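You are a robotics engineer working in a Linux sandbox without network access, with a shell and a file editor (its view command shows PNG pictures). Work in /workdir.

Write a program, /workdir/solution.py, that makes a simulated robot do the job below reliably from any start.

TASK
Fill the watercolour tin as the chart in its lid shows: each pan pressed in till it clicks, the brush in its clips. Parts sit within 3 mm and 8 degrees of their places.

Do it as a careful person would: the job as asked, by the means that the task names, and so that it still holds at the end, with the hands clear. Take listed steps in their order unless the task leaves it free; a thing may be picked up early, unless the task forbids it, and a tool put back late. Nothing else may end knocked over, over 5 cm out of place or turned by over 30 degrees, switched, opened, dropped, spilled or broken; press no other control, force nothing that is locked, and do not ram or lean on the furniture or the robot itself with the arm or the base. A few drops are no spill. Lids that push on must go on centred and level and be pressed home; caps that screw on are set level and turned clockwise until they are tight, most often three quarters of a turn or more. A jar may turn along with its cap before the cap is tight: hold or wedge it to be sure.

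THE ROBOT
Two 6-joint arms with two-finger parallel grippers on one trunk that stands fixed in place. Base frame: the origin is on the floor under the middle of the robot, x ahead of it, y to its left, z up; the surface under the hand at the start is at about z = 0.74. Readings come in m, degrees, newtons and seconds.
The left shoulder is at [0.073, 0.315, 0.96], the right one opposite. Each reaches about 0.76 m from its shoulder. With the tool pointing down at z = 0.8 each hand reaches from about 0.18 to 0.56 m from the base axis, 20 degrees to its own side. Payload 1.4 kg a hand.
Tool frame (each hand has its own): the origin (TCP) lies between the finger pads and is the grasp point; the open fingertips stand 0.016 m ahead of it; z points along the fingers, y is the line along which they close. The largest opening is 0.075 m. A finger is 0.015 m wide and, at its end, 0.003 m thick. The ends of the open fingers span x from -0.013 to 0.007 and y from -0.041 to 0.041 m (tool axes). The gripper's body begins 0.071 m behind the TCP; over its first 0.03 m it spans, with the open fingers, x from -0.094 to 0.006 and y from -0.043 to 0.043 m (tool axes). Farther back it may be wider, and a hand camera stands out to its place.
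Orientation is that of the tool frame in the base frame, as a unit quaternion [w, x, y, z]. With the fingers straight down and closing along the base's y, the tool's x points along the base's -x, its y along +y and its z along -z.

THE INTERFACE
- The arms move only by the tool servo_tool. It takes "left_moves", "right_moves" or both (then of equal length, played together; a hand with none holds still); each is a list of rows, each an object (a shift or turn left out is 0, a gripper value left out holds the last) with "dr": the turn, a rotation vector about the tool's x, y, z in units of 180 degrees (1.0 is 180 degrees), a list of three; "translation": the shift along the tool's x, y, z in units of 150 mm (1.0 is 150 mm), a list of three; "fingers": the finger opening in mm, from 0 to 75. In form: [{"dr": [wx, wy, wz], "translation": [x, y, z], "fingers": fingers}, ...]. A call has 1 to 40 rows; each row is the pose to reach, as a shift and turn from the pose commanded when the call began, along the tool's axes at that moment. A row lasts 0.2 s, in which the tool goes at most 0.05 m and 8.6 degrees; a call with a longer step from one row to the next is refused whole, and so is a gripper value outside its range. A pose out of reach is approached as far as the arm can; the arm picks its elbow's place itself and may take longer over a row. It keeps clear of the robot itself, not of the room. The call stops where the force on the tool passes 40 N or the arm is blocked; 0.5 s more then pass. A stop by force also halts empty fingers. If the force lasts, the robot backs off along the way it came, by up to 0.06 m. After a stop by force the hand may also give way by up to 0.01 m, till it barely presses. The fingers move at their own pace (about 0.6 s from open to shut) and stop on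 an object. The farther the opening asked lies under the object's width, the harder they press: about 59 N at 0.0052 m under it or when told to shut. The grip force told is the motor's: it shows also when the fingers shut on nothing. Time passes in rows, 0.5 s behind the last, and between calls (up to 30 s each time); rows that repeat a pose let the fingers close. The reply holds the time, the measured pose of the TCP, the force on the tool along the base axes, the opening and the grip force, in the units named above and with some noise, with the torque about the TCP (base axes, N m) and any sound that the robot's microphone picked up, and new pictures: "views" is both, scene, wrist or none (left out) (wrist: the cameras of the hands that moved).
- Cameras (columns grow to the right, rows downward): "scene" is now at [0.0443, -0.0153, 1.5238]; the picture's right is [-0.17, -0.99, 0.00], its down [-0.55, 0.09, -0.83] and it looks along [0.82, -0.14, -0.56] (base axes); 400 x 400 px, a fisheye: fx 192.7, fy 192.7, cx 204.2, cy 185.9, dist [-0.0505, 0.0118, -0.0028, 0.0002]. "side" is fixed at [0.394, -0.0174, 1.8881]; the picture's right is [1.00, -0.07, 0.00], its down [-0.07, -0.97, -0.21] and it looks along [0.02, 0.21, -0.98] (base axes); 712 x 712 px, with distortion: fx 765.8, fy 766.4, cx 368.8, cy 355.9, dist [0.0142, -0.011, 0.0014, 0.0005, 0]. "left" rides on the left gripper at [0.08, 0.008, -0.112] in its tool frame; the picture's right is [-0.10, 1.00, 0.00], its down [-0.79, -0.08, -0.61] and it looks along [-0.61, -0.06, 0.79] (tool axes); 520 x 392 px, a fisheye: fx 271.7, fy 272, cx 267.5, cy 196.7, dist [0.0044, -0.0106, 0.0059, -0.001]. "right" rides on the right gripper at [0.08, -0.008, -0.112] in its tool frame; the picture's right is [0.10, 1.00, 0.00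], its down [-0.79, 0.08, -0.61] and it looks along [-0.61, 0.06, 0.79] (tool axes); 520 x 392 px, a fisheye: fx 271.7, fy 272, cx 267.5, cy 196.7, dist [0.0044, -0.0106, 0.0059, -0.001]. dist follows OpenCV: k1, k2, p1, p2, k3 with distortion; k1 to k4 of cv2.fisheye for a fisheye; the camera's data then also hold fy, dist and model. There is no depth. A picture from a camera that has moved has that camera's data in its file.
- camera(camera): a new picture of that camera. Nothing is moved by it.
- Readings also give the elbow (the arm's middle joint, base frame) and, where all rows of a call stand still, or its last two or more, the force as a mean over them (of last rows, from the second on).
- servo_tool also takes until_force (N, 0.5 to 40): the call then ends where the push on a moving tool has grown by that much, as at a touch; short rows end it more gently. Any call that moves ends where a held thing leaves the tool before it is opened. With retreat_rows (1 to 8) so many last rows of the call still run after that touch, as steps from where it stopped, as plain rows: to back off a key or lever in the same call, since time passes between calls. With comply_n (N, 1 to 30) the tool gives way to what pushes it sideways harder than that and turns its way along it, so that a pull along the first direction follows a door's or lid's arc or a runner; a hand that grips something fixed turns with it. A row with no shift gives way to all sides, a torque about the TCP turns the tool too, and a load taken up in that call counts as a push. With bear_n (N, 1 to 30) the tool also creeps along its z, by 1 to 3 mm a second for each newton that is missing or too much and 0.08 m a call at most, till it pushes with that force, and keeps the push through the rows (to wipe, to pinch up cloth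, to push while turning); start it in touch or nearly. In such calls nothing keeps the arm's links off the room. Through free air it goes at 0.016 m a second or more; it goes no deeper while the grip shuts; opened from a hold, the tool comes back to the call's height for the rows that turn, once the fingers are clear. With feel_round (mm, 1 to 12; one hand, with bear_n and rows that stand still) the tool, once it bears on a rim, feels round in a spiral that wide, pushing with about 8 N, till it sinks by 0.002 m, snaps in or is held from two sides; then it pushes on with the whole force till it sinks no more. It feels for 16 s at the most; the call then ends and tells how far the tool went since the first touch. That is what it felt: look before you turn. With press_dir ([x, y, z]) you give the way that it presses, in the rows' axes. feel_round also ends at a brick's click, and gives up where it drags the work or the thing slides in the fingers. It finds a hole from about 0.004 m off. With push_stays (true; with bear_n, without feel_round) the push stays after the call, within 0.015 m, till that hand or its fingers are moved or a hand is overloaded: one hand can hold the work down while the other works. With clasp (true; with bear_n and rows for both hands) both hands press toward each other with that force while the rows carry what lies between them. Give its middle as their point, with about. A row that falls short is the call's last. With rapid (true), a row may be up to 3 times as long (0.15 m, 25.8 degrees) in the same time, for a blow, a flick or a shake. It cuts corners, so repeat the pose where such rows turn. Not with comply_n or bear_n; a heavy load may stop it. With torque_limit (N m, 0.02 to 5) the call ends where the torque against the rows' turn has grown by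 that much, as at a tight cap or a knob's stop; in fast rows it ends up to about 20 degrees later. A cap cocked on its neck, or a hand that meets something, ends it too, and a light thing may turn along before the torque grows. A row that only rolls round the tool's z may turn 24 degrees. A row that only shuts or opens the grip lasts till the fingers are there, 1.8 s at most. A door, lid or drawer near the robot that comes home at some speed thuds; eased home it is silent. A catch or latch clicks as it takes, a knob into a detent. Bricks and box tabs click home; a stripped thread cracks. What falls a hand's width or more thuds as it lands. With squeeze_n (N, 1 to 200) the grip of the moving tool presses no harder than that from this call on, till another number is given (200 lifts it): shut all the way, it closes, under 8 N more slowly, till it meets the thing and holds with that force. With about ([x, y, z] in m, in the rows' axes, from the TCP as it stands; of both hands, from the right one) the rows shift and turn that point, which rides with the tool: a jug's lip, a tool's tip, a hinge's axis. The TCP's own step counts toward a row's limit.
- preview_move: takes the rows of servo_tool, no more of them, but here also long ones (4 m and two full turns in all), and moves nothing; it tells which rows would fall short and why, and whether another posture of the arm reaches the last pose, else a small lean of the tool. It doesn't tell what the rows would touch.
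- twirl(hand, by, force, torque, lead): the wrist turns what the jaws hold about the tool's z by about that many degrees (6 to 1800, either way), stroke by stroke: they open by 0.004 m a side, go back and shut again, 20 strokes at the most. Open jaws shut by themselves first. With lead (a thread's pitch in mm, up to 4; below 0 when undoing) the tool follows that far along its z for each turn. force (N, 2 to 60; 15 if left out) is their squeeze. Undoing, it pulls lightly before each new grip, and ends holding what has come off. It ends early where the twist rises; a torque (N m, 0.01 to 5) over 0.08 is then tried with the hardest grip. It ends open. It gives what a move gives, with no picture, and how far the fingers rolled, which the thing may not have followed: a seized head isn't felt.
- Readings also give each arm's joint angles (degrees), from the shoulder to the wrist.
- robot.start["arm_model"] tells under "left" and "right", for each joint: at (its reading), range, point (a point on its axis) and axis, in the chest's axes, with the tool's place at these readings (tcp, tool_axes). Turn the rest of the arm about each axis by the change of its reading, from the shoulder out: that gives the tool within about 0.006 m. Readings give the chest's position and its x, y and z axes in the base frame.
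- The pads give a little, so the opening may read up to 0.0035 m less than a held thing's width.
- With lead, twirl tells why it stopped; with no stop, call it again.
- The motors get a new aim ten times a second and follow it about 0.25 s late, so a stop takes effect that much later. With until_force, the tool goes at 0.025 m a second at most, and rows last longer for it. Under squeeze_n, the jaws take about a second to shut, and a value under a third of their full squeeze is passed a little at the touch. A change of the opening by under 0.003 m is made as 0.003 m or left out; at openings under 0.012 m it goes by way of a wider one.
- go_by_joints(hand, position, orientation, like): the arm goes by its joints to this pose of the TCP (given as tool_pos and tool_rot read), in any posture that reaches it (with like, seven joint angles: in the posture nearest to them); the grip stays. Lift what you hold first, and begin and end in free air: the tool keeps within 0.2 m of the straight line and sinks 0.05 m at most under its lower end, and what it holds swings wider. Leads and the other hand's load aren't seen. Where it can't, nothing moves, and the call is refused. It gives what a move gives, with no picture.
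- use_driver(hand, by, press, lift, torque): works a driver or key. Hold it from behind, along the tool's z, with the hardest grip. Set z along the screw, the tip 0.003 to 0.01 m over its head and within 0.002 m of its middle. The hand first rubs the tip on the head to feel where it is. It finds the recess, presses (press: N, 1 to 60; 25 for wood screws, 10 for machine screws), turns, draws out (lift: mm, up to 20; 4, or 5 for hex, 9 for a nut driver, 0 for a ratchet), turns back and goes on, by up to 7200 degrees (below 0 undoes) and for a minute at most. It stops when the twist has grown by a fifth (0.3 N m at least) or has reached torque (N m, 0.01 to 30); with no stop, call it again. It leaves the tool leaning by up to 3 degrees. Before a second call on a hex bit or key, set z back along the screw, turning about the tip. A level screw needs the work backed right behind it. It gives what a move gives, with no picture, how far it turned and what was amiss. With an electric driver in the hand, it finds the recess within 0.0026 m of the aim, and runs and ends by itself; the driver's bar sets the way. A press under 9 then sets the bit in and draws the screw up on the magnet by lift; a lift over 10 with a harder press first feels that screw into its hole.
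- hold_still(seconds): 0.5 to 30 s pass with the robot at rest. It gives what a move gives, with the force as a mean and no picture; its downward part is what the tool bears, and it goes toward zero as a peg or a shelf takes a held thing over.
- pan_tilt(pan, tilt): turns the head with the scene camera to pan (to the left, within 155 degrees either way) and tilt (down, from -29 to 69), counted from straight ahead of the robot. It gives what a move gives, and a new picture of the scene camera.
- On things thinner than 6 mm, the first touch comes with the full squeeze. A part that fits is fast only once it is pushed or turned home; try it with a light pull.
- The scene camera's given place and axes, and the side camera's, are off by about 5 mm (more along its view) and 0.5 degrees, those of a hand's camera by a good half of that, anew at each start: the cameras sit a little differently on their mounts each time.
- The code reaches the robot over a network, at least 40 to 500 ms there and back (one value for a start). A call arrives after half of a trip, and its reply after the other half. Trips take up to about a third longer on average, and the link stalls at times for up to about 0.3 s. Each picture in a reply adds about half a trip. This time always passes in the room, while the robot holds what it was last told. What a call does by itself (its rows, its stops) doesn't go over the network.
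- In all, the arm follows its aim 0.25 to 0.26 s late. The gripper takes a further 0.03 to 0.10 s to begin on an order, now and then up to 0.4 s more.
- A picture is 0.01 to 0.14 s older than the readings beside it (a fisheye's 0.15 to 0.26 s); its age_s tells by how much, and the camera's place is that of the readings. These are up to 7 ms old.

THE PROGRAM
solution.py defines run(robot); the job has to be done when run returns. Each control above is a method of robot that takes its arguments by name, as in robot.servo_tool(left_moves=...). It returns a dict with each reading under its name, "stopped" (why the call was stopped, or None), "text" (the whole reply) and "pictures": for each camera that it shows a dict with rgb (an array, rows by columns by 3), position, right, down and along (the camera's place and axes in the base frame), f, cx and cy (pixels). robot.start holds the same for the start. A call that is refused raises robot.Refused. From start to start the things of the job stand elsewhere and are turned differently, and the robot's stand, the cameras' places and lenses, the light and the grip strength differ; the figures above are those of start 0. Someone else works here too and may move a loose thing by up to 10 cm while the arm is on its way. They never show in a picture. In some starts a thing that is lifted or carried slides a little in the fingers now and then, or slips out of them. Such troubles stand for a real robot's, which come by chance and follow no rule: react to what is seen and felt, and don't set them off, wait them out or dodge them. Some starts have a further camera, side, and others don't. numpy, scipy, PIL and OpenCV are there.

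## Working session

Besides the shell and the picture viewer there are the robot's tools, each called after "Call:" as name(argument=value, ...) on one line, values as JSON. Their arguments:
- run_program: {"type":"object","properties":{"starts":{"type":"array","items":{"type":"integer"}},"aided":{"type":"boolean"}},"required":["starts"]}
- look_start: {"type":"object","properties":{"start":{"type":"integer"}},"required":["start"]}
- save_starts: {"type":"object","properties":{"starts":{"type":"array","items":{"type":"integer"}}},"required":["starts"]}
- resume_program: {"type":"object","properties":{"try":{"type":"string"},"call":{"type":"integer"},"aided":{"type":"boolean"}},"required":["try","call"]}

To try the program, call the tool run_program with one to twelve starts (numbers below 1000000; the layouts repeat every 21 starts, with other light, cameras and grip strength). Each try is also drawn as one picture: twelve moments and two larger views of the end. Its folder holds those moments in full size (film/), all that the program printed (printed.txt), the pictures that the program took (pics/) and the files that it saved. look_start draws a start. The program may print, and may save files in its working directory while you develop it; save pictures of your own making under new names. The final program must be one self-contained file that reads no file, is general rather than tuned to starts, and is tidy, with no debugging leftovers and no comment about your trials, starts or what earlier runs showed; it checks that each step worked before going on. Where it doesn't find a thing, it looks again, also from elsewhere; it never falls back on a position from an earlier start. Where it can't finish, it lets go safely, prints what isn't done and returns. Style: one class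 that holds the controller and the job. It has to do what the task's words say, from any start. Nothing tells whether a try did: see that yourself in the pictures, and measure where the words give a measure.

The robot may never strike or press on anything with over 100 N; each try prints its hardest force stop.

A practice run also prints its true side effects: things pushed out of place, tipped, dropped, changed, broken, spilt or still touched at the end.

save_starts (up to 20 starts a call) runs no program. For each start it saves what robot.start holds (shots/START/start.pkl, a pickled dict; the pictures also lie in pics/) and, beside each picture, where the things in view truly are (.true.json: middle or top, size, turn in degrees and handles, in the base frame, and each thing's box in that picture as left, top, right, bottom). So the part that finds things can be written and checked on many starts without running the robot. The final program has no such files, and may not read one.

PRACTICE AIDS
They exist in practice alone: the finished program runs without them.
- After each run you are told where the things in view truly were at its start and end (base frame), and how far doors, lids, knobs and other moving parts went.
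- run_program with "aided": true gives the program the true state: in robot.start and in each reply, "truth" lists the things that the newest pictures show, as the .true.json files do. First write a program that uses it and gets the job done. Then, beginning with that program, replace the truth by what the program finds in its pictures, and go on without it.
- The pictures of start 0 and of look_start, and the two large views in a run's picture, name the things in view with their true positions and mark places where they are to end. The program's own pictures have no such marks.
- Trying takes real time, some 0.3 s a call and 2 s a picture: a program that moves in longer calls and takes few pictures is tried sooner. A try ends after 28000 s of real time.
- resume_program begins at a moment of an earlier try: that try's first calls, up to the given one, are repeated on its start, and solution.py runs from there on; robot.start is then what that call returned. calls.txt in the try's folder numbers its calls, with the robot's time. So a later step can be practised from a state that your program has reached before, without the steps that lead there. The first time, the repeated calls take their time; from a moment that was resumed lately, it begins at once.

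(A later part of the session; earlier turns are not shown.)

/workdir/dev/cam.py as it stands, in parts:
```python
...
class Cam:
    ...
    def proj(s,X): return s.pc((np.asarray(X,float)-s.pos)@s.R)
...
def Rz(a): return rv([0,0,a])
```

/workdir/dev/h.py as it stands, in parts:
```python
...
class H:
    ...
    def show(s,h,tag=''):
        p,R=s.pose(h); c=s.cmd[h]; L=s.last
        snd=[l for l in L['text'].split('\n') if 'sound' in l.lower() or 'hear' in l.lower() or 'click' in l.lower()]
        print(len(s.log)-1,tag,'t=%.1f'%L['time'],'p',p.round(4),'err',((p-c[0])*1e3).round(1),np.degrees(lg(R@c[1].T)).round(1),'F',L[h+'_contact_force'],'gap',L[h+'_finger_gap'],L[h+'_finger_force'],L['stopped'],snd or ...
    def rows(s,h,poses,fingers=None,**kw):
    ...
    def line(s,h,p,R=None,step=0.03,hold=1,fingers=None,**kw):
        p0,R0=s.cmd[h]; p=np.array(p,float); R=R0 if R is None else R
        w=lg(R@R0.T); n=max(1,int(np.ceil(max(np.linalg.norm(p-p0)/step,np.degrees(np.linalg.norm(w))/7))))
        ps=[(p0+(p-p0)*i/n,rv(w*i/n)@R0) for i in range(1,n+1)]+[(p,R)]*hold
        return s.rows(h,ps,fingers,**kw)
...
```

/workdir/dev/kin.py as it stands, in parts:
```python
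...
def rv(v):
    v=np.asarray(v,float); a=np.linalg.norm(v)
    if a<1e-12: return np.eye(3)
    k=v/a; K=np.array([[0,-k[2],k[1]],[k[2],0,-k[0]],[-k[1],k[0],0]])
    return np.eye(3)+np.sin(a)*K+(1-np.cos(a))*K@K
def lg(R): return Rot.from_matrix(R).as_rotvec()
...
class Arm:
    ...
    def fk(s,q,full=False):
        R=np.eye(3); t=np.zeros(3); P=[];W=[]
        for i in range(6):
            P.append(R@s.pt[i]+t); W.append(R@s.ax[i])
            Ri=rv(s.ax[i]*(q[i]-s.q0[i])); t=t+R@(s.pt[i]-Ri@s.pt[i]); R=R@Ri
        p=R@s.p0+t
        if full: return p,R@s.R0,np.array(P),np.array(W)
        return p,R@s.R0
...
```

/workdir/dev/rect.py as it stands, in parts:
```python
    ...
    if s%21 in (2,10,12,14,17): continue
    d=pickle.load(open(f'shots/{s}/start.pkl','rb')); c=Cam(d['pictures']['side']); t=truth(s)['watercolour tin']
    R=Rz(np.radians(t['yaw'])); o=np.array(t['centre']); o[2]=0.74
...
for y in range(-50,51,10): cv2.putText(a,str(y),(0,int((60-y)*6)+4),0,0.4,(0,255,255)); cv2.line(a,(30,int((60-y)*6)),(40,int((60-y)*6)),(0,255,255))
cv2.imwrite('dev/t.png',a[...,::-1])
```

```bash
cd /workdir && head -47 runs/005_start21/printed.txt | cut -c1-130
```

```text
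1  t=1.1 q-qc [-0.05 -0.7   1.33  1.75 -1.29 -1.39] dp [-14.    2.3  -0.9] F [-4.5, 1.8, -1.2]  
2 +4 t=2.6 q-qc [-0.52  1.45  1.6  -1.46 -1.02 -0.9 ] dp [ -1.6   2.  -16.4] F [-0.2, 0.9, -3.2]  
3 hold t=3.7 q-qc [-0.5   1.47  1.53 -1.36 -0.91 -0.89] dp [ -1.6   2.2 -16.2] F [0.1, 0.1, -1.9]  
4 hold t=4.8 q-qc [-0.54  1.45  1.51 -1.37 -1.02 -0.92] dp [ -1.5   2.1 -16. ] F [-0.3, 0.3, -1.6]  
5 hold t=6.4 q-qc [-0.51  1.49  1.39 -1.28 -1.01 -0.89] dp [ -1.4   1.8 -15.7] F [0.3, -0.1, -2.5]  
6 hold t=8.9 q-qc [-0.47  1.44  1.35 -1.3  -0.96 -0.86] dp [ -1.2   1.6 -15.2] F [0.5, 0.8, -3.0]  
7 hold t=13.5 q-qc [-0.4   1.4   1.22 -1.23 -0.91 -0.8 ] dp [ -1.    1.1 -14.4] F [0.0, -0.3, -3.0]  
8 hold t=22.1 q-qc [-0.35  1.35  0.97 -1.17 -0.92 -0.77] dp [ -0.2   0.4 -12.9] F [-0.7, 0.1, -2.2]  
9 0 t=23.7 q-qc [ 0.55 -1.13 -0.74  1.52  1.    0.92] dp [-1.8 -0.9 10.3] F [-0.3, -0.3, 1.2]  
10 hold t=24.7 q-qc [ 0.55 -1.13 -0.7   1.47  1.    0.92] dp [-1.8 -0.9 10.1] F [-1.8, -0.6, 2.1]  
11 hold t=25.8 q-qc [ 0.5  -1.16 -0.62  1.39  0.87  0.76] dp [-1.8 -0.8 10. ] F [-0.8, -1.5, 1.3]  
12 hold t=27.5 q-qc [ 0.47 -1.17 -0.57  1.33  0.87  0.73] dp [-1.8 -0.6  9.8] F [-0.3, 0.2, 1.3]  
13 hold t=30.1 q-qc [ 0.44 -1.11 -0.59  1.4   0.83  0.83] dp [-2.  -0.5  9.5] F [-0.4, 0.3, 0.8]  
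14 hold t=34.7 q-qc [ 0.44 -1.11 -0.5   1.35  0.94  0.81] dp [-2.1 -0.1  9.1] F [-0.2, -1.0, 1.4]  
15 hold t=43.3 q-qc [ 0.32 -0.96 -0.48  1.39  0.84  0.71] dp [-2.3  0.6  8.1] F [-0.6, 1.5, 1.5]  
16 step 0.3 t=44.0 q-qc [ 0.04 -0.66 -0.21  1.12  0.55  0.42] dp [-2.4  2.   5. ] F [-1.6, 1.5, 0.0]  
17 step 0.6 t=44.8 q-qc [-0.03 -0.44  0.21  0.68  0.3   0.12] dp [-3.   2.2  1.8] F [-1.5, 0.6, 0.6]  
18 step 0.9 t=45.6 q-qc [-0.22 -0.17  0.53  0.33  0.17 -0.08] dp [-3.   3.2 -1.2] F [-2.8, 1.4, -1.0]  
19 step 1.2 t=46.4 q-qc [-0.45 -0.    0.97 -0.08 -0.08 -0.32] dp [-3.3  4.4 -4.2] F [-2.0, 1.2, -1.6]  
20 step 1.5 t=47.2 q-qc [-0.31  0.43  0.87 -0.24 -0.4  -0.54] dp [-3.1  2.5 -6.5] F [-2.9, 1.3, -1.5]  
21 step 1.8 t=48.0 q-qc [-0.45  0.71  0.56 -0.45 -0.83 -0.57] dp [-1.1  1.5 -7. ] F [-1.3, 1.3, -0.5]  
22 step 2.1 t=48.7 q-qc [-0.5   1.05  0.67 -0.69 -1.05 -0.74] dp [-0.9  1.2 -9.6] F [-1.9, 1.2, -2.5]  
23 step 2.4 t=49.5 q-qc [-0.59  1.23  1.07 -1.07 -1.27 -0.85] dp [ -1.4   1.5 -12.5] F [-0.2, 0.7, -2.3]  
24 step 2.7 t=50.3 q-qc [-0.46  1.46  1.43 -1.41 -1.09 -0.76] dp [ -1.8   1.2 -15.5] F [-0.1, 0.7, -2.6]  
25 step 3.0 t=51.1 q-qc [-0.45  1.75  1.39 -1.25 -1.12 -0.77] dp [ -2.4   1.3 -17.3] F [-0.2, 1.3, -2.6]  
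26 step 3.3 t=51.9 q-qc [-0.49  2.13  0.88 -0.82 -1.1  -0.61] dp [ -1.8   1.3 -17.5] F [0.9, 0.5, -3.4]  
27 step 3.6 t=52.6 q-qc [-0.3   2.15  0.84 -0.9  -0.87 -0.37] dp [ -1.4   0.3 -17.5] F [-0.2, 0.9, -2.1]  
28 step 3.3 t=53.4 q-qc [ 0.02  1.79  0.53 -0.48 -0.46 -0.06] dp [ -1.9  -0.8 -13.8] F [0.3, -0.1, -1.7]  
29 step 3.0 t=54.2 q-qc [ 0.1   1.43  0.34 -0.29 -0.3   0.14] dp [ -1.7  -1.1 -10.7] F [1.5, -0.5, -1.1]  
30 step 2.7 t=55.0 q-qc [ 0.22  1.14  0.02  0.01 -0.01  0.5 ] dp [-1.3 -1.5 -7.4] F [2.0, -2.7, 0.5]  
31 step 2.4 t=55.8 q-qc [ 0.47  0.87 -0.34  0.38  0.4   0.85] dp [-1.3 -2.3 -4.1] F [2.9, -2.2, -0.2]  
32 step 2.1 t=56.6 q-qc [ 0.58  0.61 -0.65  0.73  0.6   0.74] dp [-1.1 -2.5 -1.1] F [0.4, -1.2, 0.8]  
33 step 1.8 t=57.4 q-qc [ 0.64  0.27 -0.87  0.97  0.85  0.81] dp [-0.7 -2.3  2. ] F [1.4, -2.1, 0.5]  
34 step 1.5 t=58.1 q-qc [ 0.56  0.08 -0.87  1.21  1.15  0.51] dp [-1.  -0.5  3.3] F [2.3, -1.7, 1.8]  
35 step 1.2 t=59.0 q-qc [ 0.28 -0.21 -1.09  1.35  0.91  0.75] dp [0.1 0.2 6.1] F [2.0, -1.7, 2.6]  
36 step 0.9 t=59.8 q-qc [ 0.37 -0.5  -1.18  1.42  0.91  0.74] dp [ 0.3 -0.5  8.3] F [1.7, -1.6, 1.2]  
37 step 0.6 t=60.6 q-qc [ 0.54 -0.8  -1.04  1.37  1.13  0.69] dp [-0.1 -0.8  9.5] F [0.5, -2.0, 1.2]  
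38 step 0.3 t=61.4 q-qc [ 0.49 -1.13 -0.93  1.29  1.11  0.67] dp [ 0.2 -0.6 11.1] F [-0.4, -0.6, 1.9]  
39 step 0.0 t=62.1 q-qc [ 0.42 -1.35 -0.96  1.38  1.15  0.52] dp [ 0.4 -0.  12.6] F [0.1, 0.3, 2.2]  
40 same 1 t=62.9 q-qc [ 0.43 -1.34 -0.93  1.34  1.14  0.42] dp [ 0.4 -0.  12.4] F [-0.3, -0.6, 1.6]  
41 same 2 t=63.9 q-qc [ 0.41 -1.34 -0.9   1.31  1.15  0.51] dp [ 0.4  0.1 12.3] F [-0.6, -0.7, 1.6]  
42 same 4 t=65.3 q-qc [ 0.38 -1.26 -0.97  1.41  1.1   0.49] dp [ 0.3  0.2 12.1] F [0.1, -0.1, 1.5]  
43 same 8 t=67.5 q-qc [ 0.4  -1.26 -0.86  1.3   1.11  0.51] dp [ 0.2  0.1 11.6] F [0.1, -0.4, 2.1]  
45 0 t=70.7 q-qc [ 0.35 -1.42 -0.31  0.96  0.87  0.71] dp [-1.  -0.  10.3] F [0.7, -0.3, 2.0]  
46 dither 0.5 t=73.4 q-qc [ 0.28 -1.11 -0.24  0.62  0.69  0.43] dp [-0.3 -0.1  8. ] F [-1.5, -0.8, 0.1]  
48 0 t=76.8 q-qc [ 0.52 -1.64 -0.37  0.95  1.11  0.74] dp [-0.7 -0.6 11.9] F [-0.6, -1.7, 2.1]  
49 dither 1.0 t=79.6 q-qc [ 0.01 -0.97 -0.34  0.76  0.45  0.19] dp [-0.1  1.2  7.6] F [-0.5, 0.6, 0.0]  
```

```bash
cd /workdir && cat > dev/an1.py <<'E'
import sys; sys.path.insert(0,'dev')
from h import *
np.set_printoptions(suppress=True,linewidth=200,precision=2)
L=pickle.load(open('runs/005_start21/log.pkl','rb'))
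a=Arm(L[0][2],'left')
q0=np.radians(L[15][2]['left_joint angles'])[J]; p0=np.array(L[15][2]['left_tool_pos'])
for i in list(range(2,53)):
    r=L[i][2]; q=np.radians(r['left_joint angles'])[J]
    qc=np.degrees(r['qc'][-1]-q0) if 'qc' in r else ''
    print(i,np.degrees(q-q0),qc,(np.array(r['left_tool_pos'])-p0)*1e3,(a.fk(q)[0]-r['left_tool_pos'])*1e3)
E
python3 dev/an1.py
```

```text
2 [ 3.1 -1.5 -2.   1.3  2.   2.3] [ 3.63 -2.99 -3.51  2.64  3.07  3.26] [  0.  -17.8  18.4] [-0.13  0.02  0.16]
3 [ 3.2 -1.5 -2.1  1.4  2.1  2.4]  [  0.  -17.6  18.6] [-0.23 -0.63  0.4 ]
4 [ 3.2 -1.5 -2.1  1.4  2.1  2.4]  [  0.1 -17.7  18.8] [-0.33 -0.53  0.2 ]
5 [ 3.2 -1.5 -2.1  1.4  2.1  2.4]  [  0.2 -18.   19.1] [-0.43 -0.23 -0.1 ]
6 [ 3.2 -1.6 -2.2  1.4  2.1  2.4]  [  0.4 -18.2  19.6] [-0.13 -0.23  0.5 ]
7 [ 3.2 -1.6 -2.3  1.4  2.1  2.4]  [  0.6 -18.7  20.4] [0.11 0.08 0.15]
8 [ 3.3 -1.7 -2.5  1.5  2.2  2.4]  [  1.4 -19.4  21.9] [-0.31  0.2   0.19]
9 [ 0.2 -0.2 -0.2  0.1  0.1  0.2] [-0.37  1.01  0.49 -1.36 -0.93 -0.74] [ 0.5 -1.5  2.2] [ 0.04 -0.02  0.26]
10 [ 0.2 -0.2 -0.2  0.1  0.   0.1]  [ 0.5 -1.5  2. ] [-0.06 -0.22  0.46]
11 [ 0.2 -0.2 -0.2  0.1  0.   0.1]  [ 0.5 -1.4  1.9] [-0.06 -0.32  0.56]
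12 [ 0.1 -0.1 -0.1  0.   0.   0.1]  [ 0.5 -1.2  1.7] [ 0.01  0.16 -0.3 ]
13 [ 0.1 -0.1 -0.1  0.   0.   0.1]  [ 0.3 -1.1  1.4] [ 0.21  0.06 -0.  ]
14 [ 0.1 -0.1  0.   0.   0.   0.1]  [ 0.2 -0.7  1. ] [-0.16 -0.17 -0.03]
15 [0. 0. 0. 0. 0. 0.]  [0. 0. 0.] [ 0.18 -0.14  0.34]
16 [0.  0.  0.  0.  0.  0.1] [-0.07  0.71  0.19 -1.06 -0.63 -0.44] [ 0.  -0.1  0.1] [ 0.18 -0.12  0.24]
17 [ 0.2  0.   0.1 -0.1  0.   0.1] [ 0.23  0.41 -0.11 -0.76 -0.33 -0.14] [-0.4 -1.4  0.1] [ 0.05 -0.04 -0.2 ]
18 [ 0.3  0.   0.  -0.1  0.1  0.1] [ 0.53  0.11 -0.41 -0.46 -0.03  0.16] [-0.4 -1.8  0.2] [ 0.4  -0.16  0.13]
19 [ 0.4  0.   0.  -0.1  0.1  0.1] [ 0.83 -0.19 -0.71 -0.16  0.27  0.46] [-0.6 -2.1  0.4] [ 0.37 -0.48 -0.07]
20 [ 0.8 -0.1 -0.2 -0.1  0.2  0.3] [ 1.13 -0.49 -1.01  0.14  0.57  0.76] [-0.4 -5.4  1.3] [0.37 0.06 0.52]
21 [ 1.  -0.1 -0.7  0.   0.2  0.6] [ 1.43 -0.79 -1.31  0.44  0.87  1.06] [ 1.6 -7.9  4.1] [-0.15  0.35 -0.1 ]
22 [ 1.3 -0.1 -0.9  0.   0.2  0.6] [ 1.73 -1.09 -1.61  0.74  1.17  1.36] [ 1.7 -9.6  4.7] [-0.04 -0.18  0.18]
23 [ 1.5 -0.2 -0.9  0.   0.2  0.9] [ 2.03 -1.39 -1.91  1.04  1.47  1.66] [  1.2 -10.8   5. ] [ 0.05 -0.49  0.52]
24 [ 1.9 -0.2 -0.9  0.   0.6  1.2] [ 2.33 -1.69 -2.21  1.34  1.77  1.96] [  0.6 -12.5   5.2] [ 0.09 -0.44  0.3 ]
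25 [ 2.3 -0.2 -1.2  0.5  1.   1.6] [ 2.63 -1.99 -2.51  1.64  2.07  2.26] [ -0.1 -13.8   6.7] [-0.38 -0.63  0.08]
26 [ 2.4 -0.2 -1.8  1.1  1.2  1.9] [ 2.93 -2.29 -2.81  1.94  2.37  2.56] [  0.3 -15.2   9.7] [-0.44  0.31 -0.32]
27 [ 2.9 -0.5 -2.2  1.3  1.8  2.5] [ 3.23 -2.59 -3.11  2.24  2.67  2.86] [  0.5 -17.6  13. ] [-0.03  0.25  0.05]
28 [ 2.9 -0.5 -2.2  1.4  1.9  2.5] [ 2.93 -2.29 -2.81  1.94  2.37  2.56] [  0.2 -17.3  13.4] [-0.01  0.38 -0.35]
29 [ 2.8 -0.5 -2.3  1.5  1.8  2.5] [ 2.63 -1.99 -2.51  1.64  2.07  2.26] [  0.6 -16.2  13.3] [-0.22 -0.38  0.18]
30 [ 2.6 -0.5 -2.3  1.4  1.8  2.5] [ 2.33 -1.69 -2.21  1.34  1.77  1.96] [  1.1 -15.2  13.3] [ 0.19 -0.29  0.19]
31 [ 2.5 -0.5 -2.3  1.4  1.8  2.5] [ 2.03 -1.39 -1.91  1.04  1.47  1.66] [  1.3 -14.6  13.4] [ 0.24 -0.27  0.09]
32 [ 2.3 -0.5 -2.3  1.5  1.7  2.1] [ 1.73 -1.09 -1.61  0.74  1.17  1.36] [  1.5 -13.3  13.2] [ 0.03 -0.12  0.29]
33 [ 2.1 -0.5 -2.3  1.5  1.7  1.9] [ 1.43 -0.79 -1.31  0.44  0.87  1.06] [  2.  -11.7  13.1] [ 0.03 -0.31  0.39]
34 [ 1.7 -0.5 -1.9  1.4  1.7  1.4] [ 1.13 -0.49 -1.01  0.14  0.57  0.76] [ 1.7 -8.4 11.1] [-0.12 -0.16  0.63]
35 [ 1.1 -0.4 -1.8  1.2  1.2  1.3] [ 0.83 -0.19 -0.71 -0.16  0.27  0.46] [ 2.8 -6.3 10.7] [-0.03  0.12 -0.04]
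36 [ 0.9 -0.4 -1.6  1.   0.9  1. ] [ 0.53  0.11 -0.41 -0.46 -0.03  0.16] [ 2.9 -5.5  9.7] [-0.09  0.03  0.1 ]
37 [ 0.8 -0.4 -1.2  0.6  0.8  0.7] [ 0.23  0.41 -0.11 -0.76 -0.33 -0.14] [ 2.5 -4.4  7.8] [ 0.19 -0.39  0.26]
38 [ 0.4 -0.3 -0.9  0.4  0.5  0.3] [-0.07  0.71  0.19 -1.06 -0.63 -0.44] [ 2.6 -2.7  6.2] [ 0.05  0.16 -0.07]
39 [ 0.1 -0.3 -0.5  0.1  0.2 -0.1] [-0.37  1.01  0.49 -1.36 -0.93 -0.74] [ 2.7 -0.6  4.5] [-0.34 -0.33 -0.1 ]
40 [ 0.1 -0.3 -0.5  0.   0.1 -0.2] [-0.37  1.01  0.49 -1.36 -0.93 -0.74] [ 2.7 -0.6  4.3] [-0.04 -0.67  0.11]
41 [ 0.  -0.3 -0.5  0.   0.1 -0.2] [-0.37  1.01  0.49 -1.36 -0.93 -0.74] [ 2.7 -0.5  4.2] [ 0.19 -0.14  0.21]
42 [ 0.  -0.3 -0.5  0.   0.1 -0.2] [-0.37  1.01  0.49 -1.36 -0.93 -0.74] [ 2.6 -0.4  4. ] [ 0.29 -0.24  0.41]
43 [ 0.  -0.2 -0.4  0.   0.1 -0.2] [-0.37  1.01  0.49 -1.36 -0.93 -0.74] [ 2.5 -0.5  3.5] [-0.16  0.06 -0.17]
44 [ 3.3 -1.3 -2.5  1.3  2.2  2.6] [ 3.63 -2.99 -3.51  2.64  3.07  3.26] [  1.6 -19.7  19.6] [ 0.08  0.1  -0.05]
45 [ 0.  -0.3  0.1 -0.3 -0.1  0. ] [-0.37  1.01  0.49 -1.36 -0.93 -0.74] [ 1.3 -0.6  2.2] [-0.24 -0.16 -0.4 ]
46 [-0.1 -0.1  0.2 -0.7 -0.2 -0.3] [-0.37  1.01  0.49 -1.36 -0.93 -0.74] [ 2.  -0.7 -0.1] [0.15 0.18 0.22]
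47 [ 3.2 -1.3 -2.2  1.3  2.1  2.5] [ 3.63 -2.99 -3.51  2.64  3.07  3.26] [  0.  -18.6  17.5] [ 0.5  -0.01  0.69]
48 [ 0.2 -0.6  0.1 -0.3  0.2  0. ] [-0.37  1.01  0.49 -1.36 -0.93 -0.74] [ 1.6 -1.2  3.8] [-0.46 -0.08 -0.12]
49 [-0.4  0.   0.1 -0.6 -0.5 -0.6] [-0.37  1.01  0.49 -1.36 -0.93 -0.74] [ 2.2  0.6 -0.5] [0.33 0.18 0.44]
50 [ 3.2 -1.3 -2.2  1.3  2.1  2.5] [ 3.63 -2.99 -3.51  2.64  3.07  3.26] [  0.  -18.5  17.8] [ 0.5  -0.11  0.39]
51 [-0.1 -0.5 -0.1 -0.3 -0.1 -0.3] [-0.37  1.01  0.49 -1.36 -0.93 -0.74] [2.4 0.3 3.9] [-0.   -0.6   0.04]
52 [-0.4  0.3  0.2 -0.6 -0.6 -0.7] [-0.37  1.01  0.49 -1.36 -0.93 -0.74] [ 1.6  0.8 -2.5] [0.09 0.04 0.12]
```

```bash
cd /workdir && cat > dev/ov.py <<'E'
import sys; sys.path.insert(0,'dev')
from cam import *
def lines():
    L=[]
    def rect(x0,x1,y0,y1,z): 
        P=[(x0,y0,z),(x1,y0,z),(x1,y1,z),(x0,y1,z)]
        for i in range(4): L.append((P[i],P[(i+1)%4]))
    rect(-.103,.103,-.046,.046,.013); rect(-.088,.088,-.0075,.0255,.005)
    for i in range(1,8): L.append(((-.088+.022*i,-.0075,.005),(-.088+.022*i,.0255,.005)))
    return np.array(L)
Lg=pickle.load(open('runs/005_start21/log.pkl','rb'))
R=Rz(np.radians(-85)); o=np.array([.527,.088,.74])
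ims=[]
for n,kw,r,c in Lg[1:]:
    for k,p in r.get('pictures',{}).items():
        c=Cam(p); im=c.rgb.copy()
        for a,b in lines():
            uv=c.proj(np.linspace(a,b,12)@R.T+o); cv2.polylines(im,[(uv*16).astype(np.int32)],False,(0,255,0),1,cv2.LINE_AA,4)
        cv2.putText(im,str(len(ims)),(4,14),0,0.5,(0,255,255),1)
        ims.append(im[:320])
ims=ims[:16]
while len(ims)%4: ims.append(0*ims[0])
cv2.imwrite('dev/t.png',cv2.resize(np.vstack([np.hstack(ims[i:i+4]) for i in range(0,len(ims),4)]),None,fx=.9,fy=.9)[...,::-1])
E
python3 dev/ov.py
```

```text
(no output)
```

View /workdir/dev/t.png

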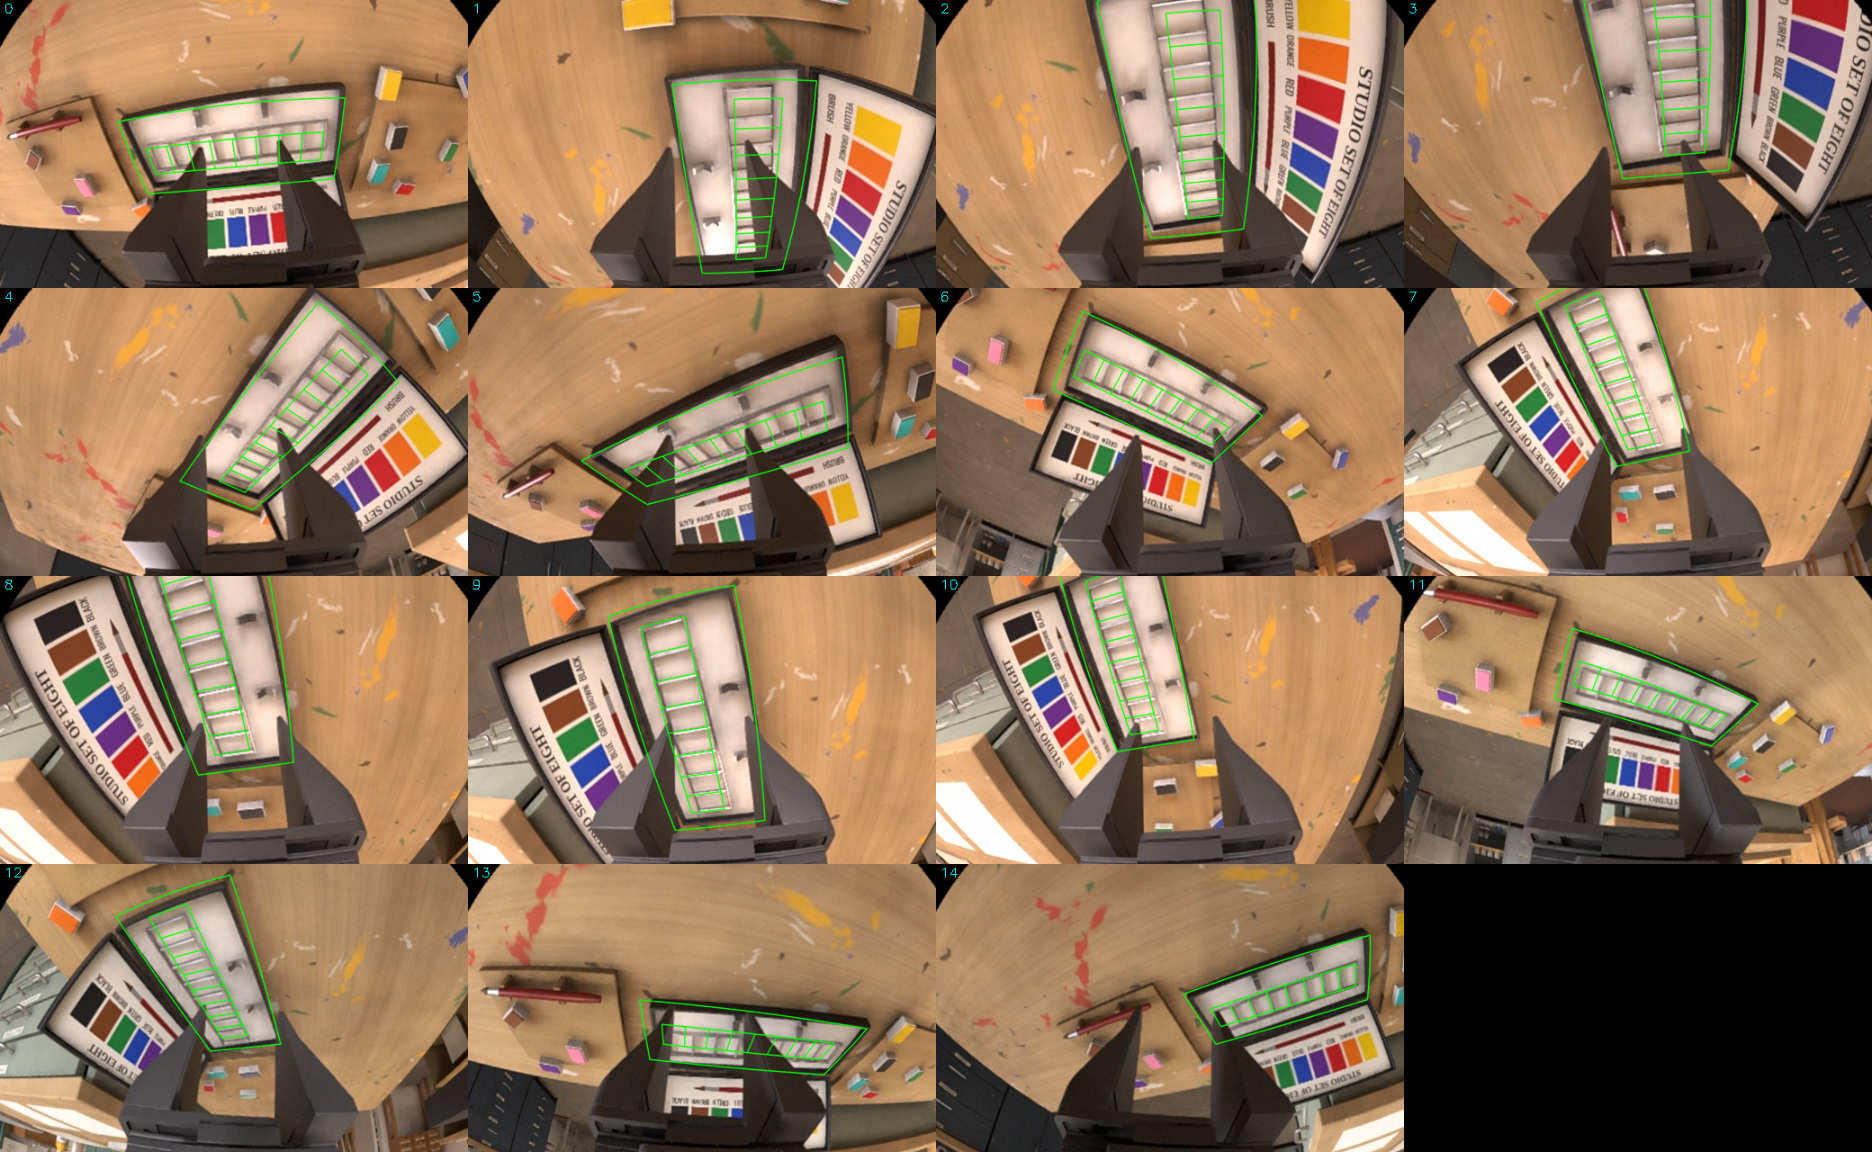

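```bash
cd /workdir && cat > dev/ef.py <<'E'
from cam import *
from scipy.optimize import least_squares
def prof(img,uv,n,W,step=0.5,wide=(-1,0,1)):
    s=np.arange(-W,W+1e-6,step); t=np.stack([-n[:,1],n[:,0]],1)
    acc=0
    for w in wide:
        P=(uv[:,None]+n[:,None]*s[None,:,None]+w*t[:,None]).astype(np.float32)
        acc=acc+cv2.remap(img,P[...,0],P[...,1],cv2.INTER_CUBIC,borderMode=cv2.BORDER_REPLICATE)
    return s,acc/len(wide)
def findedge(img,uv,n,W):
    s,p=prof(img,uv,n,W+1.5)
    d=(p[:,2:]-p[:,:-2]); s=s[1:-1]
    w=d*np.exp(-0.5*(s/W)**2); k=np.clip(w[:,2:-2].argmax(1)+2,1,len(s)-2); i=np.arange(len(k))
    a,b,c=d[i,k-1],d[i,k],d[i,k+1]
    off=np.clip(0.5*(a-c)/np.minimum(a-2*b+c,-1e-6),-1,1)
    return s[k]+0.5*off,b
G0=dict(hx=.101,hy=.044,zf=.002,zt=.013,lid=112.,cn=.008,cx=0.,cp=.022,cw=.018,u0=.048,u1=.070)
def lidpt(g,x,u,n):
    a=np.radians(180-g['lid']); return np.stack([x,.046+u*np.cos(a)+n*np.sin(a)+0*x,.013+u*np.sin(a)-n*np.cos(a)+0*x],-1)
def tin_edges(g,eye,chart=True):
    X=[];T=[];B=[];K=[]
    def add(a,b,br,m,k):
        t=(np.arange(m)+.5)/m; a=np.array(a);b=np.array(b)
        X.append(a+(b-a)*t[:,None]); T.append(np.tile((b-a)/np.linalg.norm(b-a),(m,1))); B.append(np.tile(br,(m,1))); K.extend([k]*m)
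    for s in (-1,1):
        z=g['zf'] if s*eye[0]<g['hx'] else g['zt']
        add((s*g['hx'],-.036,z),(s*g['hx'],.036,z),(-s,0,0),16,0)
        z=g['zf'] if s*eye[1]<g['hy'] else g['zt']
        add((-.093,s*g['hy'],z),(.093,s*g['hy'],z),(0,-s,0),40,1)
    if chart:
        du=lidpt(g,np.array(0.),1,0)-lidpt(g,np.array(0.),0,0)
        for i in range(8):
            xc=g['cx']+(i-3.5)*g['cp']
            for s in (-1,1):
                x=np.array(xc+s*g['cw']/2)
                add(lidpt(g,x,g['u0']+.002,g['cn']),lidpt(g,x,g['u1']-.002,g['cn']),(s,0,0),4,2)
                u=g['u1'] if s>0 else g['u0']
                add(lidpt(g,np.array(xc-.007),u,g['cn']),lidpt(g,np.array(xc+.007),u,g['cn']),s*du,4,3)
    return np.vstack(X),np.vstack(T),np.vstack(B),np.array(K)
def white(c): return cv2.GaussianBlur(c.rgb.min(2).astype(np.float32),(0,0),0.7)
def normals(c,R,t,X,T,B):
    f=lambda X:c.pc(X@R.T+t)
    uv=f(X); d=f(X+1e-4*T)-uv; n=np.stack([-d[:,1],d[:,0]],1); n/=np.linalg.norm(n,axis=1)[:,None]+1e-12
    n*=np.sign(((f(X+1e-4*B)-uv)*n).sum(1))[:,None]
    return uv,n
def gripmask(c,hand,gap):
    m=np.zeros(c.rgb.shape[:2],np.uint8)
    Rc=np.array([[-.1 if hand=='left' else .1,1,0],[-.79,-.08 if hand=='left' else .08,-.61],[-.61,-.06 if hand=='left' else .06,.79]]).T
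    pc=np.array([.08,.008 if hand=='left' else -.008,-.112])
    for s in (-1,1):
        P=np.array([(x,s*(gap/2+y),z) for (xs,ys,z) in (((-.012,.009),(-.003,.006),.018),((-.07,.009),(-.003,.034),-.06),((-.03,.009),(-.003,.022),-.025)) for x in xs for y in ys])
        cv2.fillConvexPoly(m,cv2.convexHull(c.pc((P-pc)@Rc).astype(np.int32)),1)
    m[285:]=1
    yy,xx=np.mgrid[:m.shape[0],:m.shape[1]]; m[np.hypot(xx-c.c[0],yy-c.c[1])>275]=1
    m[:2]=1;m[:,:2]=1;m[:,-2:]=1
    return m
def visible(m,uv):
    u=np.clip(np.round(uv[:,0]).astype(int),0,m.shape[1]-1);v=np.clip(np.round(uv[:,1]).astype(int),0,m.shape[0]-1); return m[v,u]==0
def track(c,m,R,t,g,chart,Ws=(14,10,6,4,3,2,2)):
    img=white(c)
    for W in Ws:
        X,T,B,K=tin_edges(g,-R.T@t,chart); uv,n=normals(c,R,t,X,T,B); ok=visible(m,uv)
        o,st=findedge(img,uv,n,W if W<4 else W); ok&=st>4
        if W>4: ok&=K<2
        tgt=uv+n*o[:,None]
        f=lambda x:((c.pc(X[ok]@(rv(x[:3])@R).T+t+x[3:])-tgt[ok])*n[ok]).sum(1)
        x=least_squares(lambda x:np.r_[f(x),x[:3]*10,x[3:]*50],np.zeros(6),loss='cauchy',f_scale=W/4,x_scale=[1,1,1,.1,.1,.1]).x
        R=rv(x[:3])@R;t=t+x[3:]
    return R,t,dict(ok=ok,tgt=tgt,n=n,res=f(x),K=K)
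def views(run,o,yaw):
    Lg=pickle.load(open(run+'/log.pkl','rb')); V=[]
    for n,kw,r,cc in Lg[1:]:
        for k,p in r.get('pictures',{}).items():
            if k in('left','right'):
                c=Cam(p); V.append(dict(c=c,h=k,r=r,m=gripmask(c,k,r[k+'_finger_gap']),R=c.R.T@Rz(np.radians(yaw)),t=c.R.T@(np.array(o)-c.pos)))
    return V
def grid(a,x0,y1,ppm,xs,ys):
    for x in xs: cv2.putText(a,str(x),(int((x-x0)*ppm)-10,12),0,0.4,(0,255,255)); cv2.line(a,(int((x-x0)*ppm),14),(int((x-x0)*ppm),24),(0,255,255))
    for y in ys: cv2.putText(a,str(y),(0,int((y1-y)*ppm)+4),0,0.4,(0,255,255)); cv2.line(a,(30,int((y1-y)*ppm)),(40,int((y1-y)*ppm)),(0,255,255))
E
cat > dev/ba1.py <<'E'
import sys; sys.path.insert(0,'dev')
from ef import *
np.set_printoptions(suppress=True,linewidth=200,precision=2)
V=views('runs/005_start21',[.527,.088,.74],-85)
ims=[]
for i,v in enumerate(V):
    R,t,d=track(v['c'],v['m'],v['R'],v['t'],G0,False); v['R1'],v['t1']=R,t
    print(i,d['ok'].sum(),np.median(abs(d['res'])).round(2),np.degrees(lg(R@v['R'].T)),(t-v['t'])*1e3)
    if i in (4,8,1,9):
        x,u=np.meshgrid(np.arange(-.11,.11,.00025),np.arange(.1,-.005,-.00025))
        uv=v['c'].pc(lidpt(G0,x,u,.008)@R.T+t).astype(np.float32); a=cv2.remap(v['c'].rgb,uv[...,0],uv[...,1],cv2.INTER_CUBIC)
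        grid(a,-110,100,4,range(-100,101,20),range(0,100,10)); ims.append(a)
cv2.imwrite('dev/t.png',np.vstack([np.hstack(ims[:2]),np.hstack(ims[2:])])[...,::-1])
E
python3 dev/ba1.py
```

```text
0 88 0.08 [ 2.8   1.32 -2.42] [ 2.25 -6.43 -1.73]
1 56 0.09 [ 3.91 33.48 21.12] [ -9.84  13.67 -35.08]
2 58 0.05 [-0.82 -0.81 -3.9 ] [-4.83 -6.72  1.27]
3 63 0.06 [-0.9  -0.67 -4.21] [-6.75 -6.92  1.38]
4 75 0.08 [-1.62  3.74 -0.48] [ 0.51 -7.61 13.81]
5 88 0.06 [ 1.59  1.04 -2.86] [ 4.69 -6.21 -0.81]
6 104 0.09 [ 2.24  2.74 -1.4 ] [ 8.34 -2.77  4.07]
7 95 0.08 [ 1.38  3.25 -1.11] [ 5.48  0.9  11.72]
8 57 0.07 [ 4.71 15.81  8.83] [ -3.03  -1.51 -26.89]
9 65 0.09 [ 1.79  4.19 -0.57] [2.81 1.65 6.97]
10 72 0.07 [ 4.93 18.98 10.71] [  5.41   0.92 -50.48]
11 99 0.06 [-1.9  -0.47 -3.31] [4.54 4.92 3.75]
12 86 0.05 [ 0.05  0.27 -2.66] [-1.66  6.03  6.17]
13 63 0.1 [-1.45  0.47 -2.34] [  0.1    4.74 -13.42]
14 98 0.07 [-3.43  0.59 -1.36] [ 3.14  1.9  -0.27]
```

View /workdir/dev/t.png

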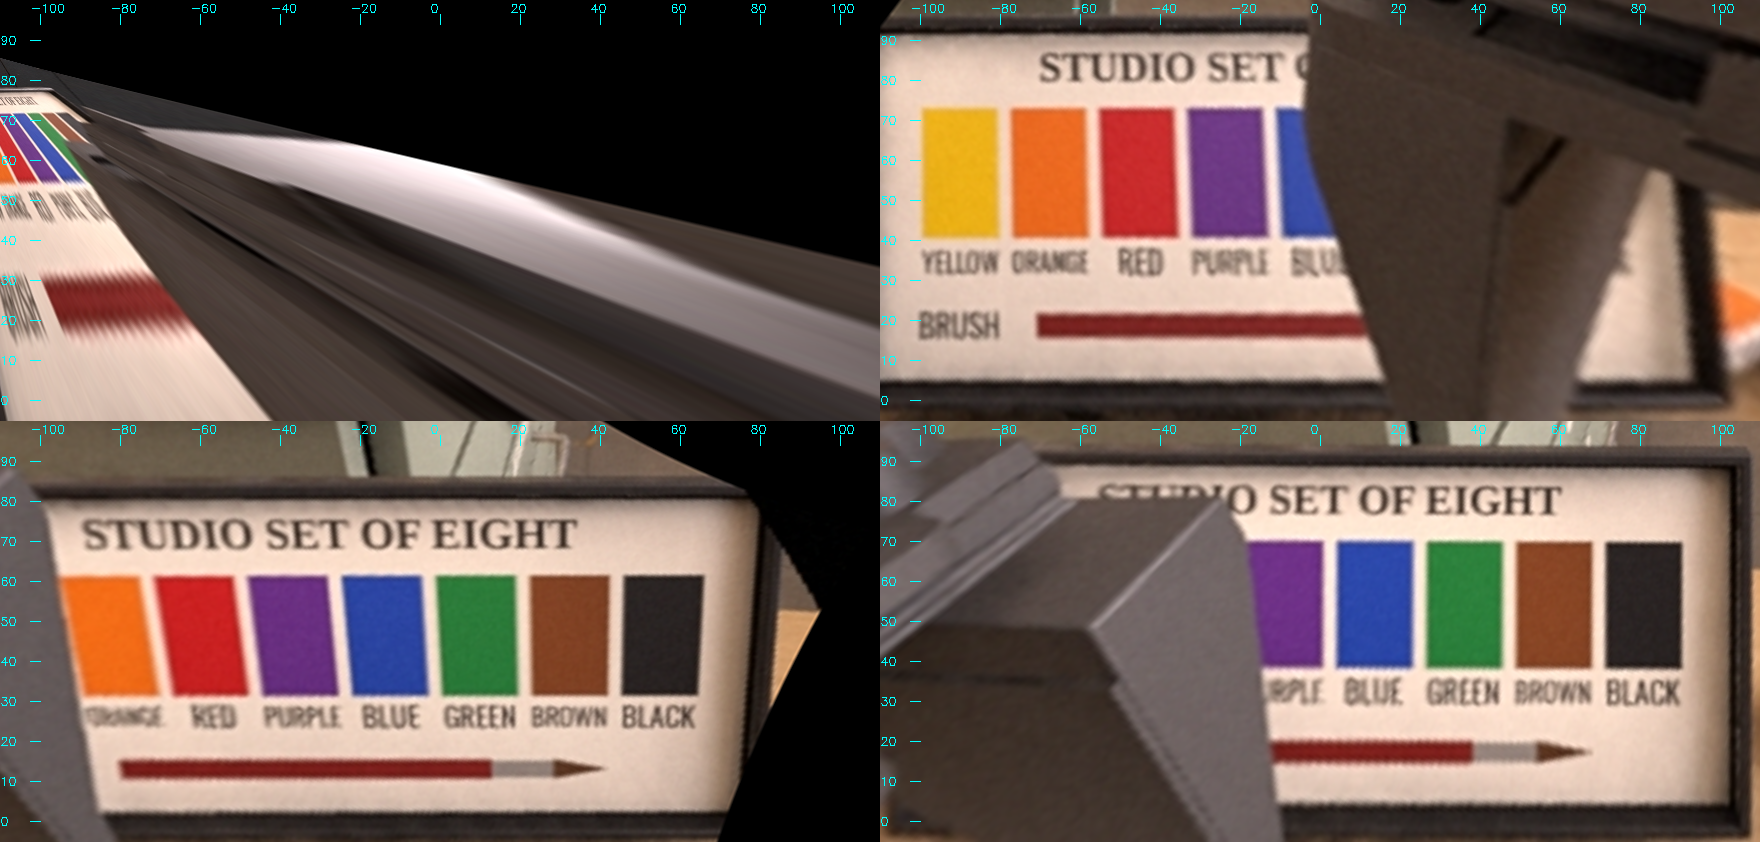

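```bash
cd /workdir && cat >> dev/ef.py <<'E'
def coarse(c,m,R,t,g,W=30):
    img=cv2.GaussianBlur(c.rgb.min(2).astype(np.float32),(0,0),2.5)
    gx=cv2.Sobel(img,cv2.CV_32F,1,0)/8;gy=cv2.Sobel(img,cv2.CV_32F,0,1)/8; gx[m>0]=0;gy[m>0]=0
    X,T,B,K=tin_edges(g,-R.T@t,True); uv,n=normals(c,R,t,X,T,B)
    S=np.stack(np.meshgrid(np.arange(-W,W+1,2),np.arange(-W,W+1,2)),-1).reshape(-1,2)
    P=(uv[None]+S[:,None]).astype(np.float32)
    sc=np.clip(cv2.remap(gx,P[...,0],P[...,1],1)*n[:,0]+cv2.remap(gy,P[...,0],P[...,1],1)*n[:,1],-6,6)@np.where(K<2,2.,1.)
    s=S[sc.argmax()]; D=rv([-s[1]/272,s[0]/272,0]); return D@R,D@t
def track2(c,m,R,t,g,Ws=(8,6,4,3,2,2)):
    img=white(c); R0,t0=R,t
    for W in Ws:
        X,T,B,K=tin_edges(g,-R.T@t,True); uv,n=normals(c,R,t,X,T,B); ok=visible(m,uv)
        o,st=findedge(img,uv,n,W); ok&=st>4
        tgt=uv+n*o[:,None]
        f=lambda x:((c.pc(X[ok]@(rv(x[:3])@R).T+t+x[3:])-tgt[ok])*n[ok]).sum(1)
        x=least_squares(lambda x:np.r_[f(x),x[:3]*20*W,x[3:]*100*W],np.zeros(6),loss='soft_l1',f_scale=W/4,x_scale=[1,1,1,.1,.1,.1]).x
        R=rv(x[:3])@R;t=t+x[3:]
    return R,t,dict(ok=ok,tgt=tgt,n=n,res=f(x),K=K)
E
cat > dev/ba2.py <<'E'
import sys; sys.path.insert(0,'dev')
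from ef import *
np.set_printoptions(suppress=True,linewidth=200,precision=2)
V=views('runs/005_start21',[.527,.088,.74],-85)+views('runs/004_start0',[.527,.088,.74],-85)[:8]
g=dict(G0,u0=.038,u1=.069,cw=.0187,cn=.008,bias=0,biasc=0)
for v in V:
    R,t=coarse(v['c'],v['m'],v['R'],v['t'],g); v['R1'],v['t1']=R,t
names=['hx','hy','zf','zt','lid','cn','cx','cw','u0','u1','bias']
for it in range(4):
    for i,v in enumerate(V):
        v['R1'],v['t1'],v['d']=track2(v['c'],v['m'],v['R1'],v['t1'],g,(8,6,4,3,2,2) if it<2 else (2,2))
    use=[v for v in V if np.median(abs(v['d']['res']))<(1 if it<1 else .4)]
    def res(x):
        gg=dict(g); 
        for k,nm in enumerate(names): gg[nm]=g[nm]+x[k]*(1 if nm in('lid','bias') else 1e-3)
        out=[]
        for j,v in enumerate(use):
            y=x[len(names)+6*j:][:6]; R=rv(y[:3]*.01)@v['R1'];t=v['t1']+y[3:]*1e-3; d=v['d']; ok=d['ok']
            X=tin_edges(gg,-v['R1'].T@v['t1'])[0]
            out.append(((v['c'].pc(X[ok]@R.T+t)-d['tgt'][ok])*d['n'][ok]).sum(1)+gg['bias'])
        return np.r_[np.concatenate(out),x[:len(names)]*.01,(gg['zt']-.013)*1e5],gg
    x=least_squares(lambda x:res(x)[0],np.zeros(len(names)+6*len(use)),loss='soft_l1',f_scale=.2,max_nfev=8).x
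    r,g=res(x); print(len(use),np.median(abs(r)),{k:round(v*(1 if k in('lid','bias') else 1e3),2) for k,v in g.items()})
    for j,v in enumerate(use):
        y=x[len(names)+6*j:][:6]; v['R1']=rv(y[:3]*.01)@v['R1'];v['t1']=v['t1']+y[3:]*1e-3
for i,v in enumerate(V):
    d=v['d']; Rt=Rz(np.radians(-85)); o=np.array([.527,.088,.74]); Rc=Rt@v['R1'].T; pc=o-Rc@v['t1']
    tcp=np.array(v['r'][v['h']+'_tool_pos']); tt=pc+Rc@v['c'].R.T@(tcp-v['c'].pos)
    print(i,v['h'],d['ok'].sum(),np.median(abs(d['res'])).round(2),'rot',np.degrees(lg(Rc@v['c'].R.T)),'cam',(pc-v['c'].pos)*1e3,'tcp',(tt-tcp)*1e3)
pickle.dump((V,g),open('dev/ba2.pkl','wb'))
E
time python3 dev/ba2.py
```

```text
23 0.09707361630131511 {'hx': np.float64(99.92), 'hy': np.float64(42.89), 'zf': np.float64(5.24), 'zt': np.float64(13.0), 'lid': np.float64(111.81), 'cn': np.float64(6.17), 'cx': np.float64(0.04), 'cp': 22.0, 'cw': np.float64(19.3), 'u0': np.float64(39.72), 'u1': np.float64(71.56), 'bias': np.float64(-0.51), 'biasc': 0.0}
15 0.11269329741476752 {'hx': np.float64(99.81), 'hy': np.float64(42.64), 'zf': np.float64(5.09), 'zt': np.float64(13.01), 'lid': np.float64(112.3), 'cn': np.float64(6.33), 'cx': np.float64(0.06), 'cp': 22.0, 'cw': np.float64(19.19), 'u0': np.float64(39.33), 'u1': np.float64(71.1), 'bias': np.float64(-0.45), 'biasc': 0.0}
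16 0.1208695342748213 {'hx': np.float64(99.73), 'hy': np.float64(42.51), 'zf': np.float64(5.03), 'zt': np.float64(13.02), 'lid': np.float64(112.58), 'cn': np.float64(6.49), 'cx': np.float64(0.11), 'cp': 22.0, 'cw': np.float64(19.04), 'u0': np.float64(39.04), 'u1': np.float64(70.64), 'bias': np.float64(-0.36), 'biasc': 0.0}
17 0.11986166765919398 {'hx': np.float64(99.77), 'hy': np.float64(42.57), 'zf': np.float64(4.83), 'zt': np.float64(13.09), 'lid': np.float64(112.85), 'cn': np.float64(6.6), 'cx': np.float64(0.14), 'cp': 22.0, 'cw': np.float64(18.93), 'u0': np.float64(38.76), 'u1': np.float64(70.17), 'bias': np.float64(-0.28), 'biasc': 0.0}
0 left 135 0.15 rot [ 0.72 -2.58 -2.62] cam [-2.07  0.37 -1.83] tcp [ 2.65 -2.24  2.04]
1 left 141 0.28 rot [ 0.12 -2.28 -2.55] cam [ 1.83 -6.49  2.82] tcp [ 2.92 -6.14  2.56]
2 left 155 0.39 rot [ 0.43 -2.63 -2.62] cam [ 1.   -7.59  4.63] tcp [ 2.46 -6.86  4.14]
3 left 148 0.32 rot [ 0.54 -3.14 -2.43] cam [ 0.11 -6.37  4.73] tcp [ 1.45 -5.48  3.87]
4 left 143 0.21 rot [ 0.74 -1.43 -2.63] cam [ 3.7  -7.05  3.87] tcp [ 2.65 -8.37  4.29]
5 left 128 0.11 rot [ 1.11 -2.35 -2.55] cam [-1.19 -3.14  1.6 ] tcp [ 0.29 -6.2   5.06]
6 left 192 0.21 rot [ 0.56 -1.75 -2.97] cam [-5.97 -2.6   2.02] tcp [-0.1  -5.87  5.04]
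7 left 164 0.28 rot [ 0.89 -1.09 -3.03] cam [-7.41 15.77  3.31] tcp [-0.79 16.09  5.13]
8 left 160 0.5 rot [ 0.99 -2.45 -3.04] cam [-13.25  15.98   1.91] tcp [-4.27 17.04  3.97]
9 left 123 0.52 rot [ 4.09 -0.89 -1.27] cam [-5.4   9.39  1.  ] tcp [-2.08 17.69  5.83]
10 left 185 0.28 rot [ 1.06 -1.33 -2.69] cam [-7.53 13.7   3.12] tcp [-1.22 15.32  4.81]
11 right 154 0.17 rot [ 1.16  3.31 -1.82] cam [ 5.25 -5.24  6.53] tcp [ 2.25 -6.67  2.01]
12 right 128 0.47 rot [-3.    0.26 -2.73] cam [-8.27 23.26  1.91] tcp [-3.45 17.8  -3.9 ]
13 right 93 0.29 rot [ 3.72 -6.73  0.17] cam [  0.31 -16.03 -32.48] tcp [  9.14 -10.79 -18.  ]
14 right 186 0.21 rot [ 1.94  2.6  -1.5 ] cam [ 6.71 -4.72  6.69] tcp [ 1.36 -3.96  1.07]
15 left 215 0.31 rot [ 1.96 -0.88 -2.07] cam [-0.47 -6.55  8.24] tcp [ 0.9  -6.75  9.62]
16 left 194 0.29 rot [ 1.48 -1.59 -2.6 ] cam [-5.89 -1.32  2.2 ] tcp [-3.37 -3.23  4.79]
17 left 143 0.25 rot [ 1.57  0.52 -2.69] cam [ -5.64 -21.16   7.67] tcp [ -6.57 -22.91   6.79]
18 left 128 0.2 rot [ 1.46 -2.01 -2.58] cam [-7.78 -1.32  0.48] tcp [-4.5  -3.29  3.87]
19 left 121 0.16 rot [ 1.55 -1.87 -2.44] cam [-7.38 -2.13  0.87] tcp [-4.35 -3.74  4.03]
20 left 205 0.45 rot [ 0.38 -3.01 -1.57] cam [ 1.72 -3.12  4.73] tcp [ 5.32 -2.56  4.53]
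21 left 139 0.46 rot [ 0.91 -1.8  -2.6 ] cam [ 1.49 -4.52  5.13] tcp [ 1.54 -2.69  3.87]
22 left 128 0.49 rot [ 1.06 -2.08 -2.69] cam [ 1.06 -3.78  6.29] tcp [ 1.56 -1.6   4.8 ]
real	1m24.388s
user	1m27.881s
sys	0m0.220s
```

```bash
cd /workdir && cat > dev/ov2.py <<'E'
import sys; sys.path.insert(0,'dev')
from ef import *
V,g=pickle.load(open('dev/ba2.pkl','rb'))
ims=[]
for i,box in ((2,(150,0,520,290)),(6,(100,0,470,290))):
    v=V[i]; c=v['c']; S=2.6
    im=cv2.resize(c.rgb,None,fx=S,fy=S,interpolation=cv2.INTER_CUBIC); d=v['d']
    X=tin_edges(g,-v['R1'].T@v['t1'])[0]; uv=c.pc(X@v['R1'].T+v['t1'])
    for a,b in zip(uv[d['ok']],d['tgt'][d['ok']]):
        A=(a+.5)*S-.5; B=A+(b-a)*S*8
        cv2.line(im,tuple((A*16).astype(int)),tuple((B*16).astype(int)),(0,255,0),1,cv2.LINE_AA,4); cv2.circle(im,tuple((A*16).astype(int)),16,(255,0,0),-1,cv2.LINE_AA,4)
    ims.append(im[int(box[1]*S):int(box[3]*S),int(box[0]*S):int(box[0]*S)+960])
cv2.imwrite('dev/t.png',np.hstack(ims)[...,::-1])
E
python3 dev/ov2.py
```

```text
(no output)
```

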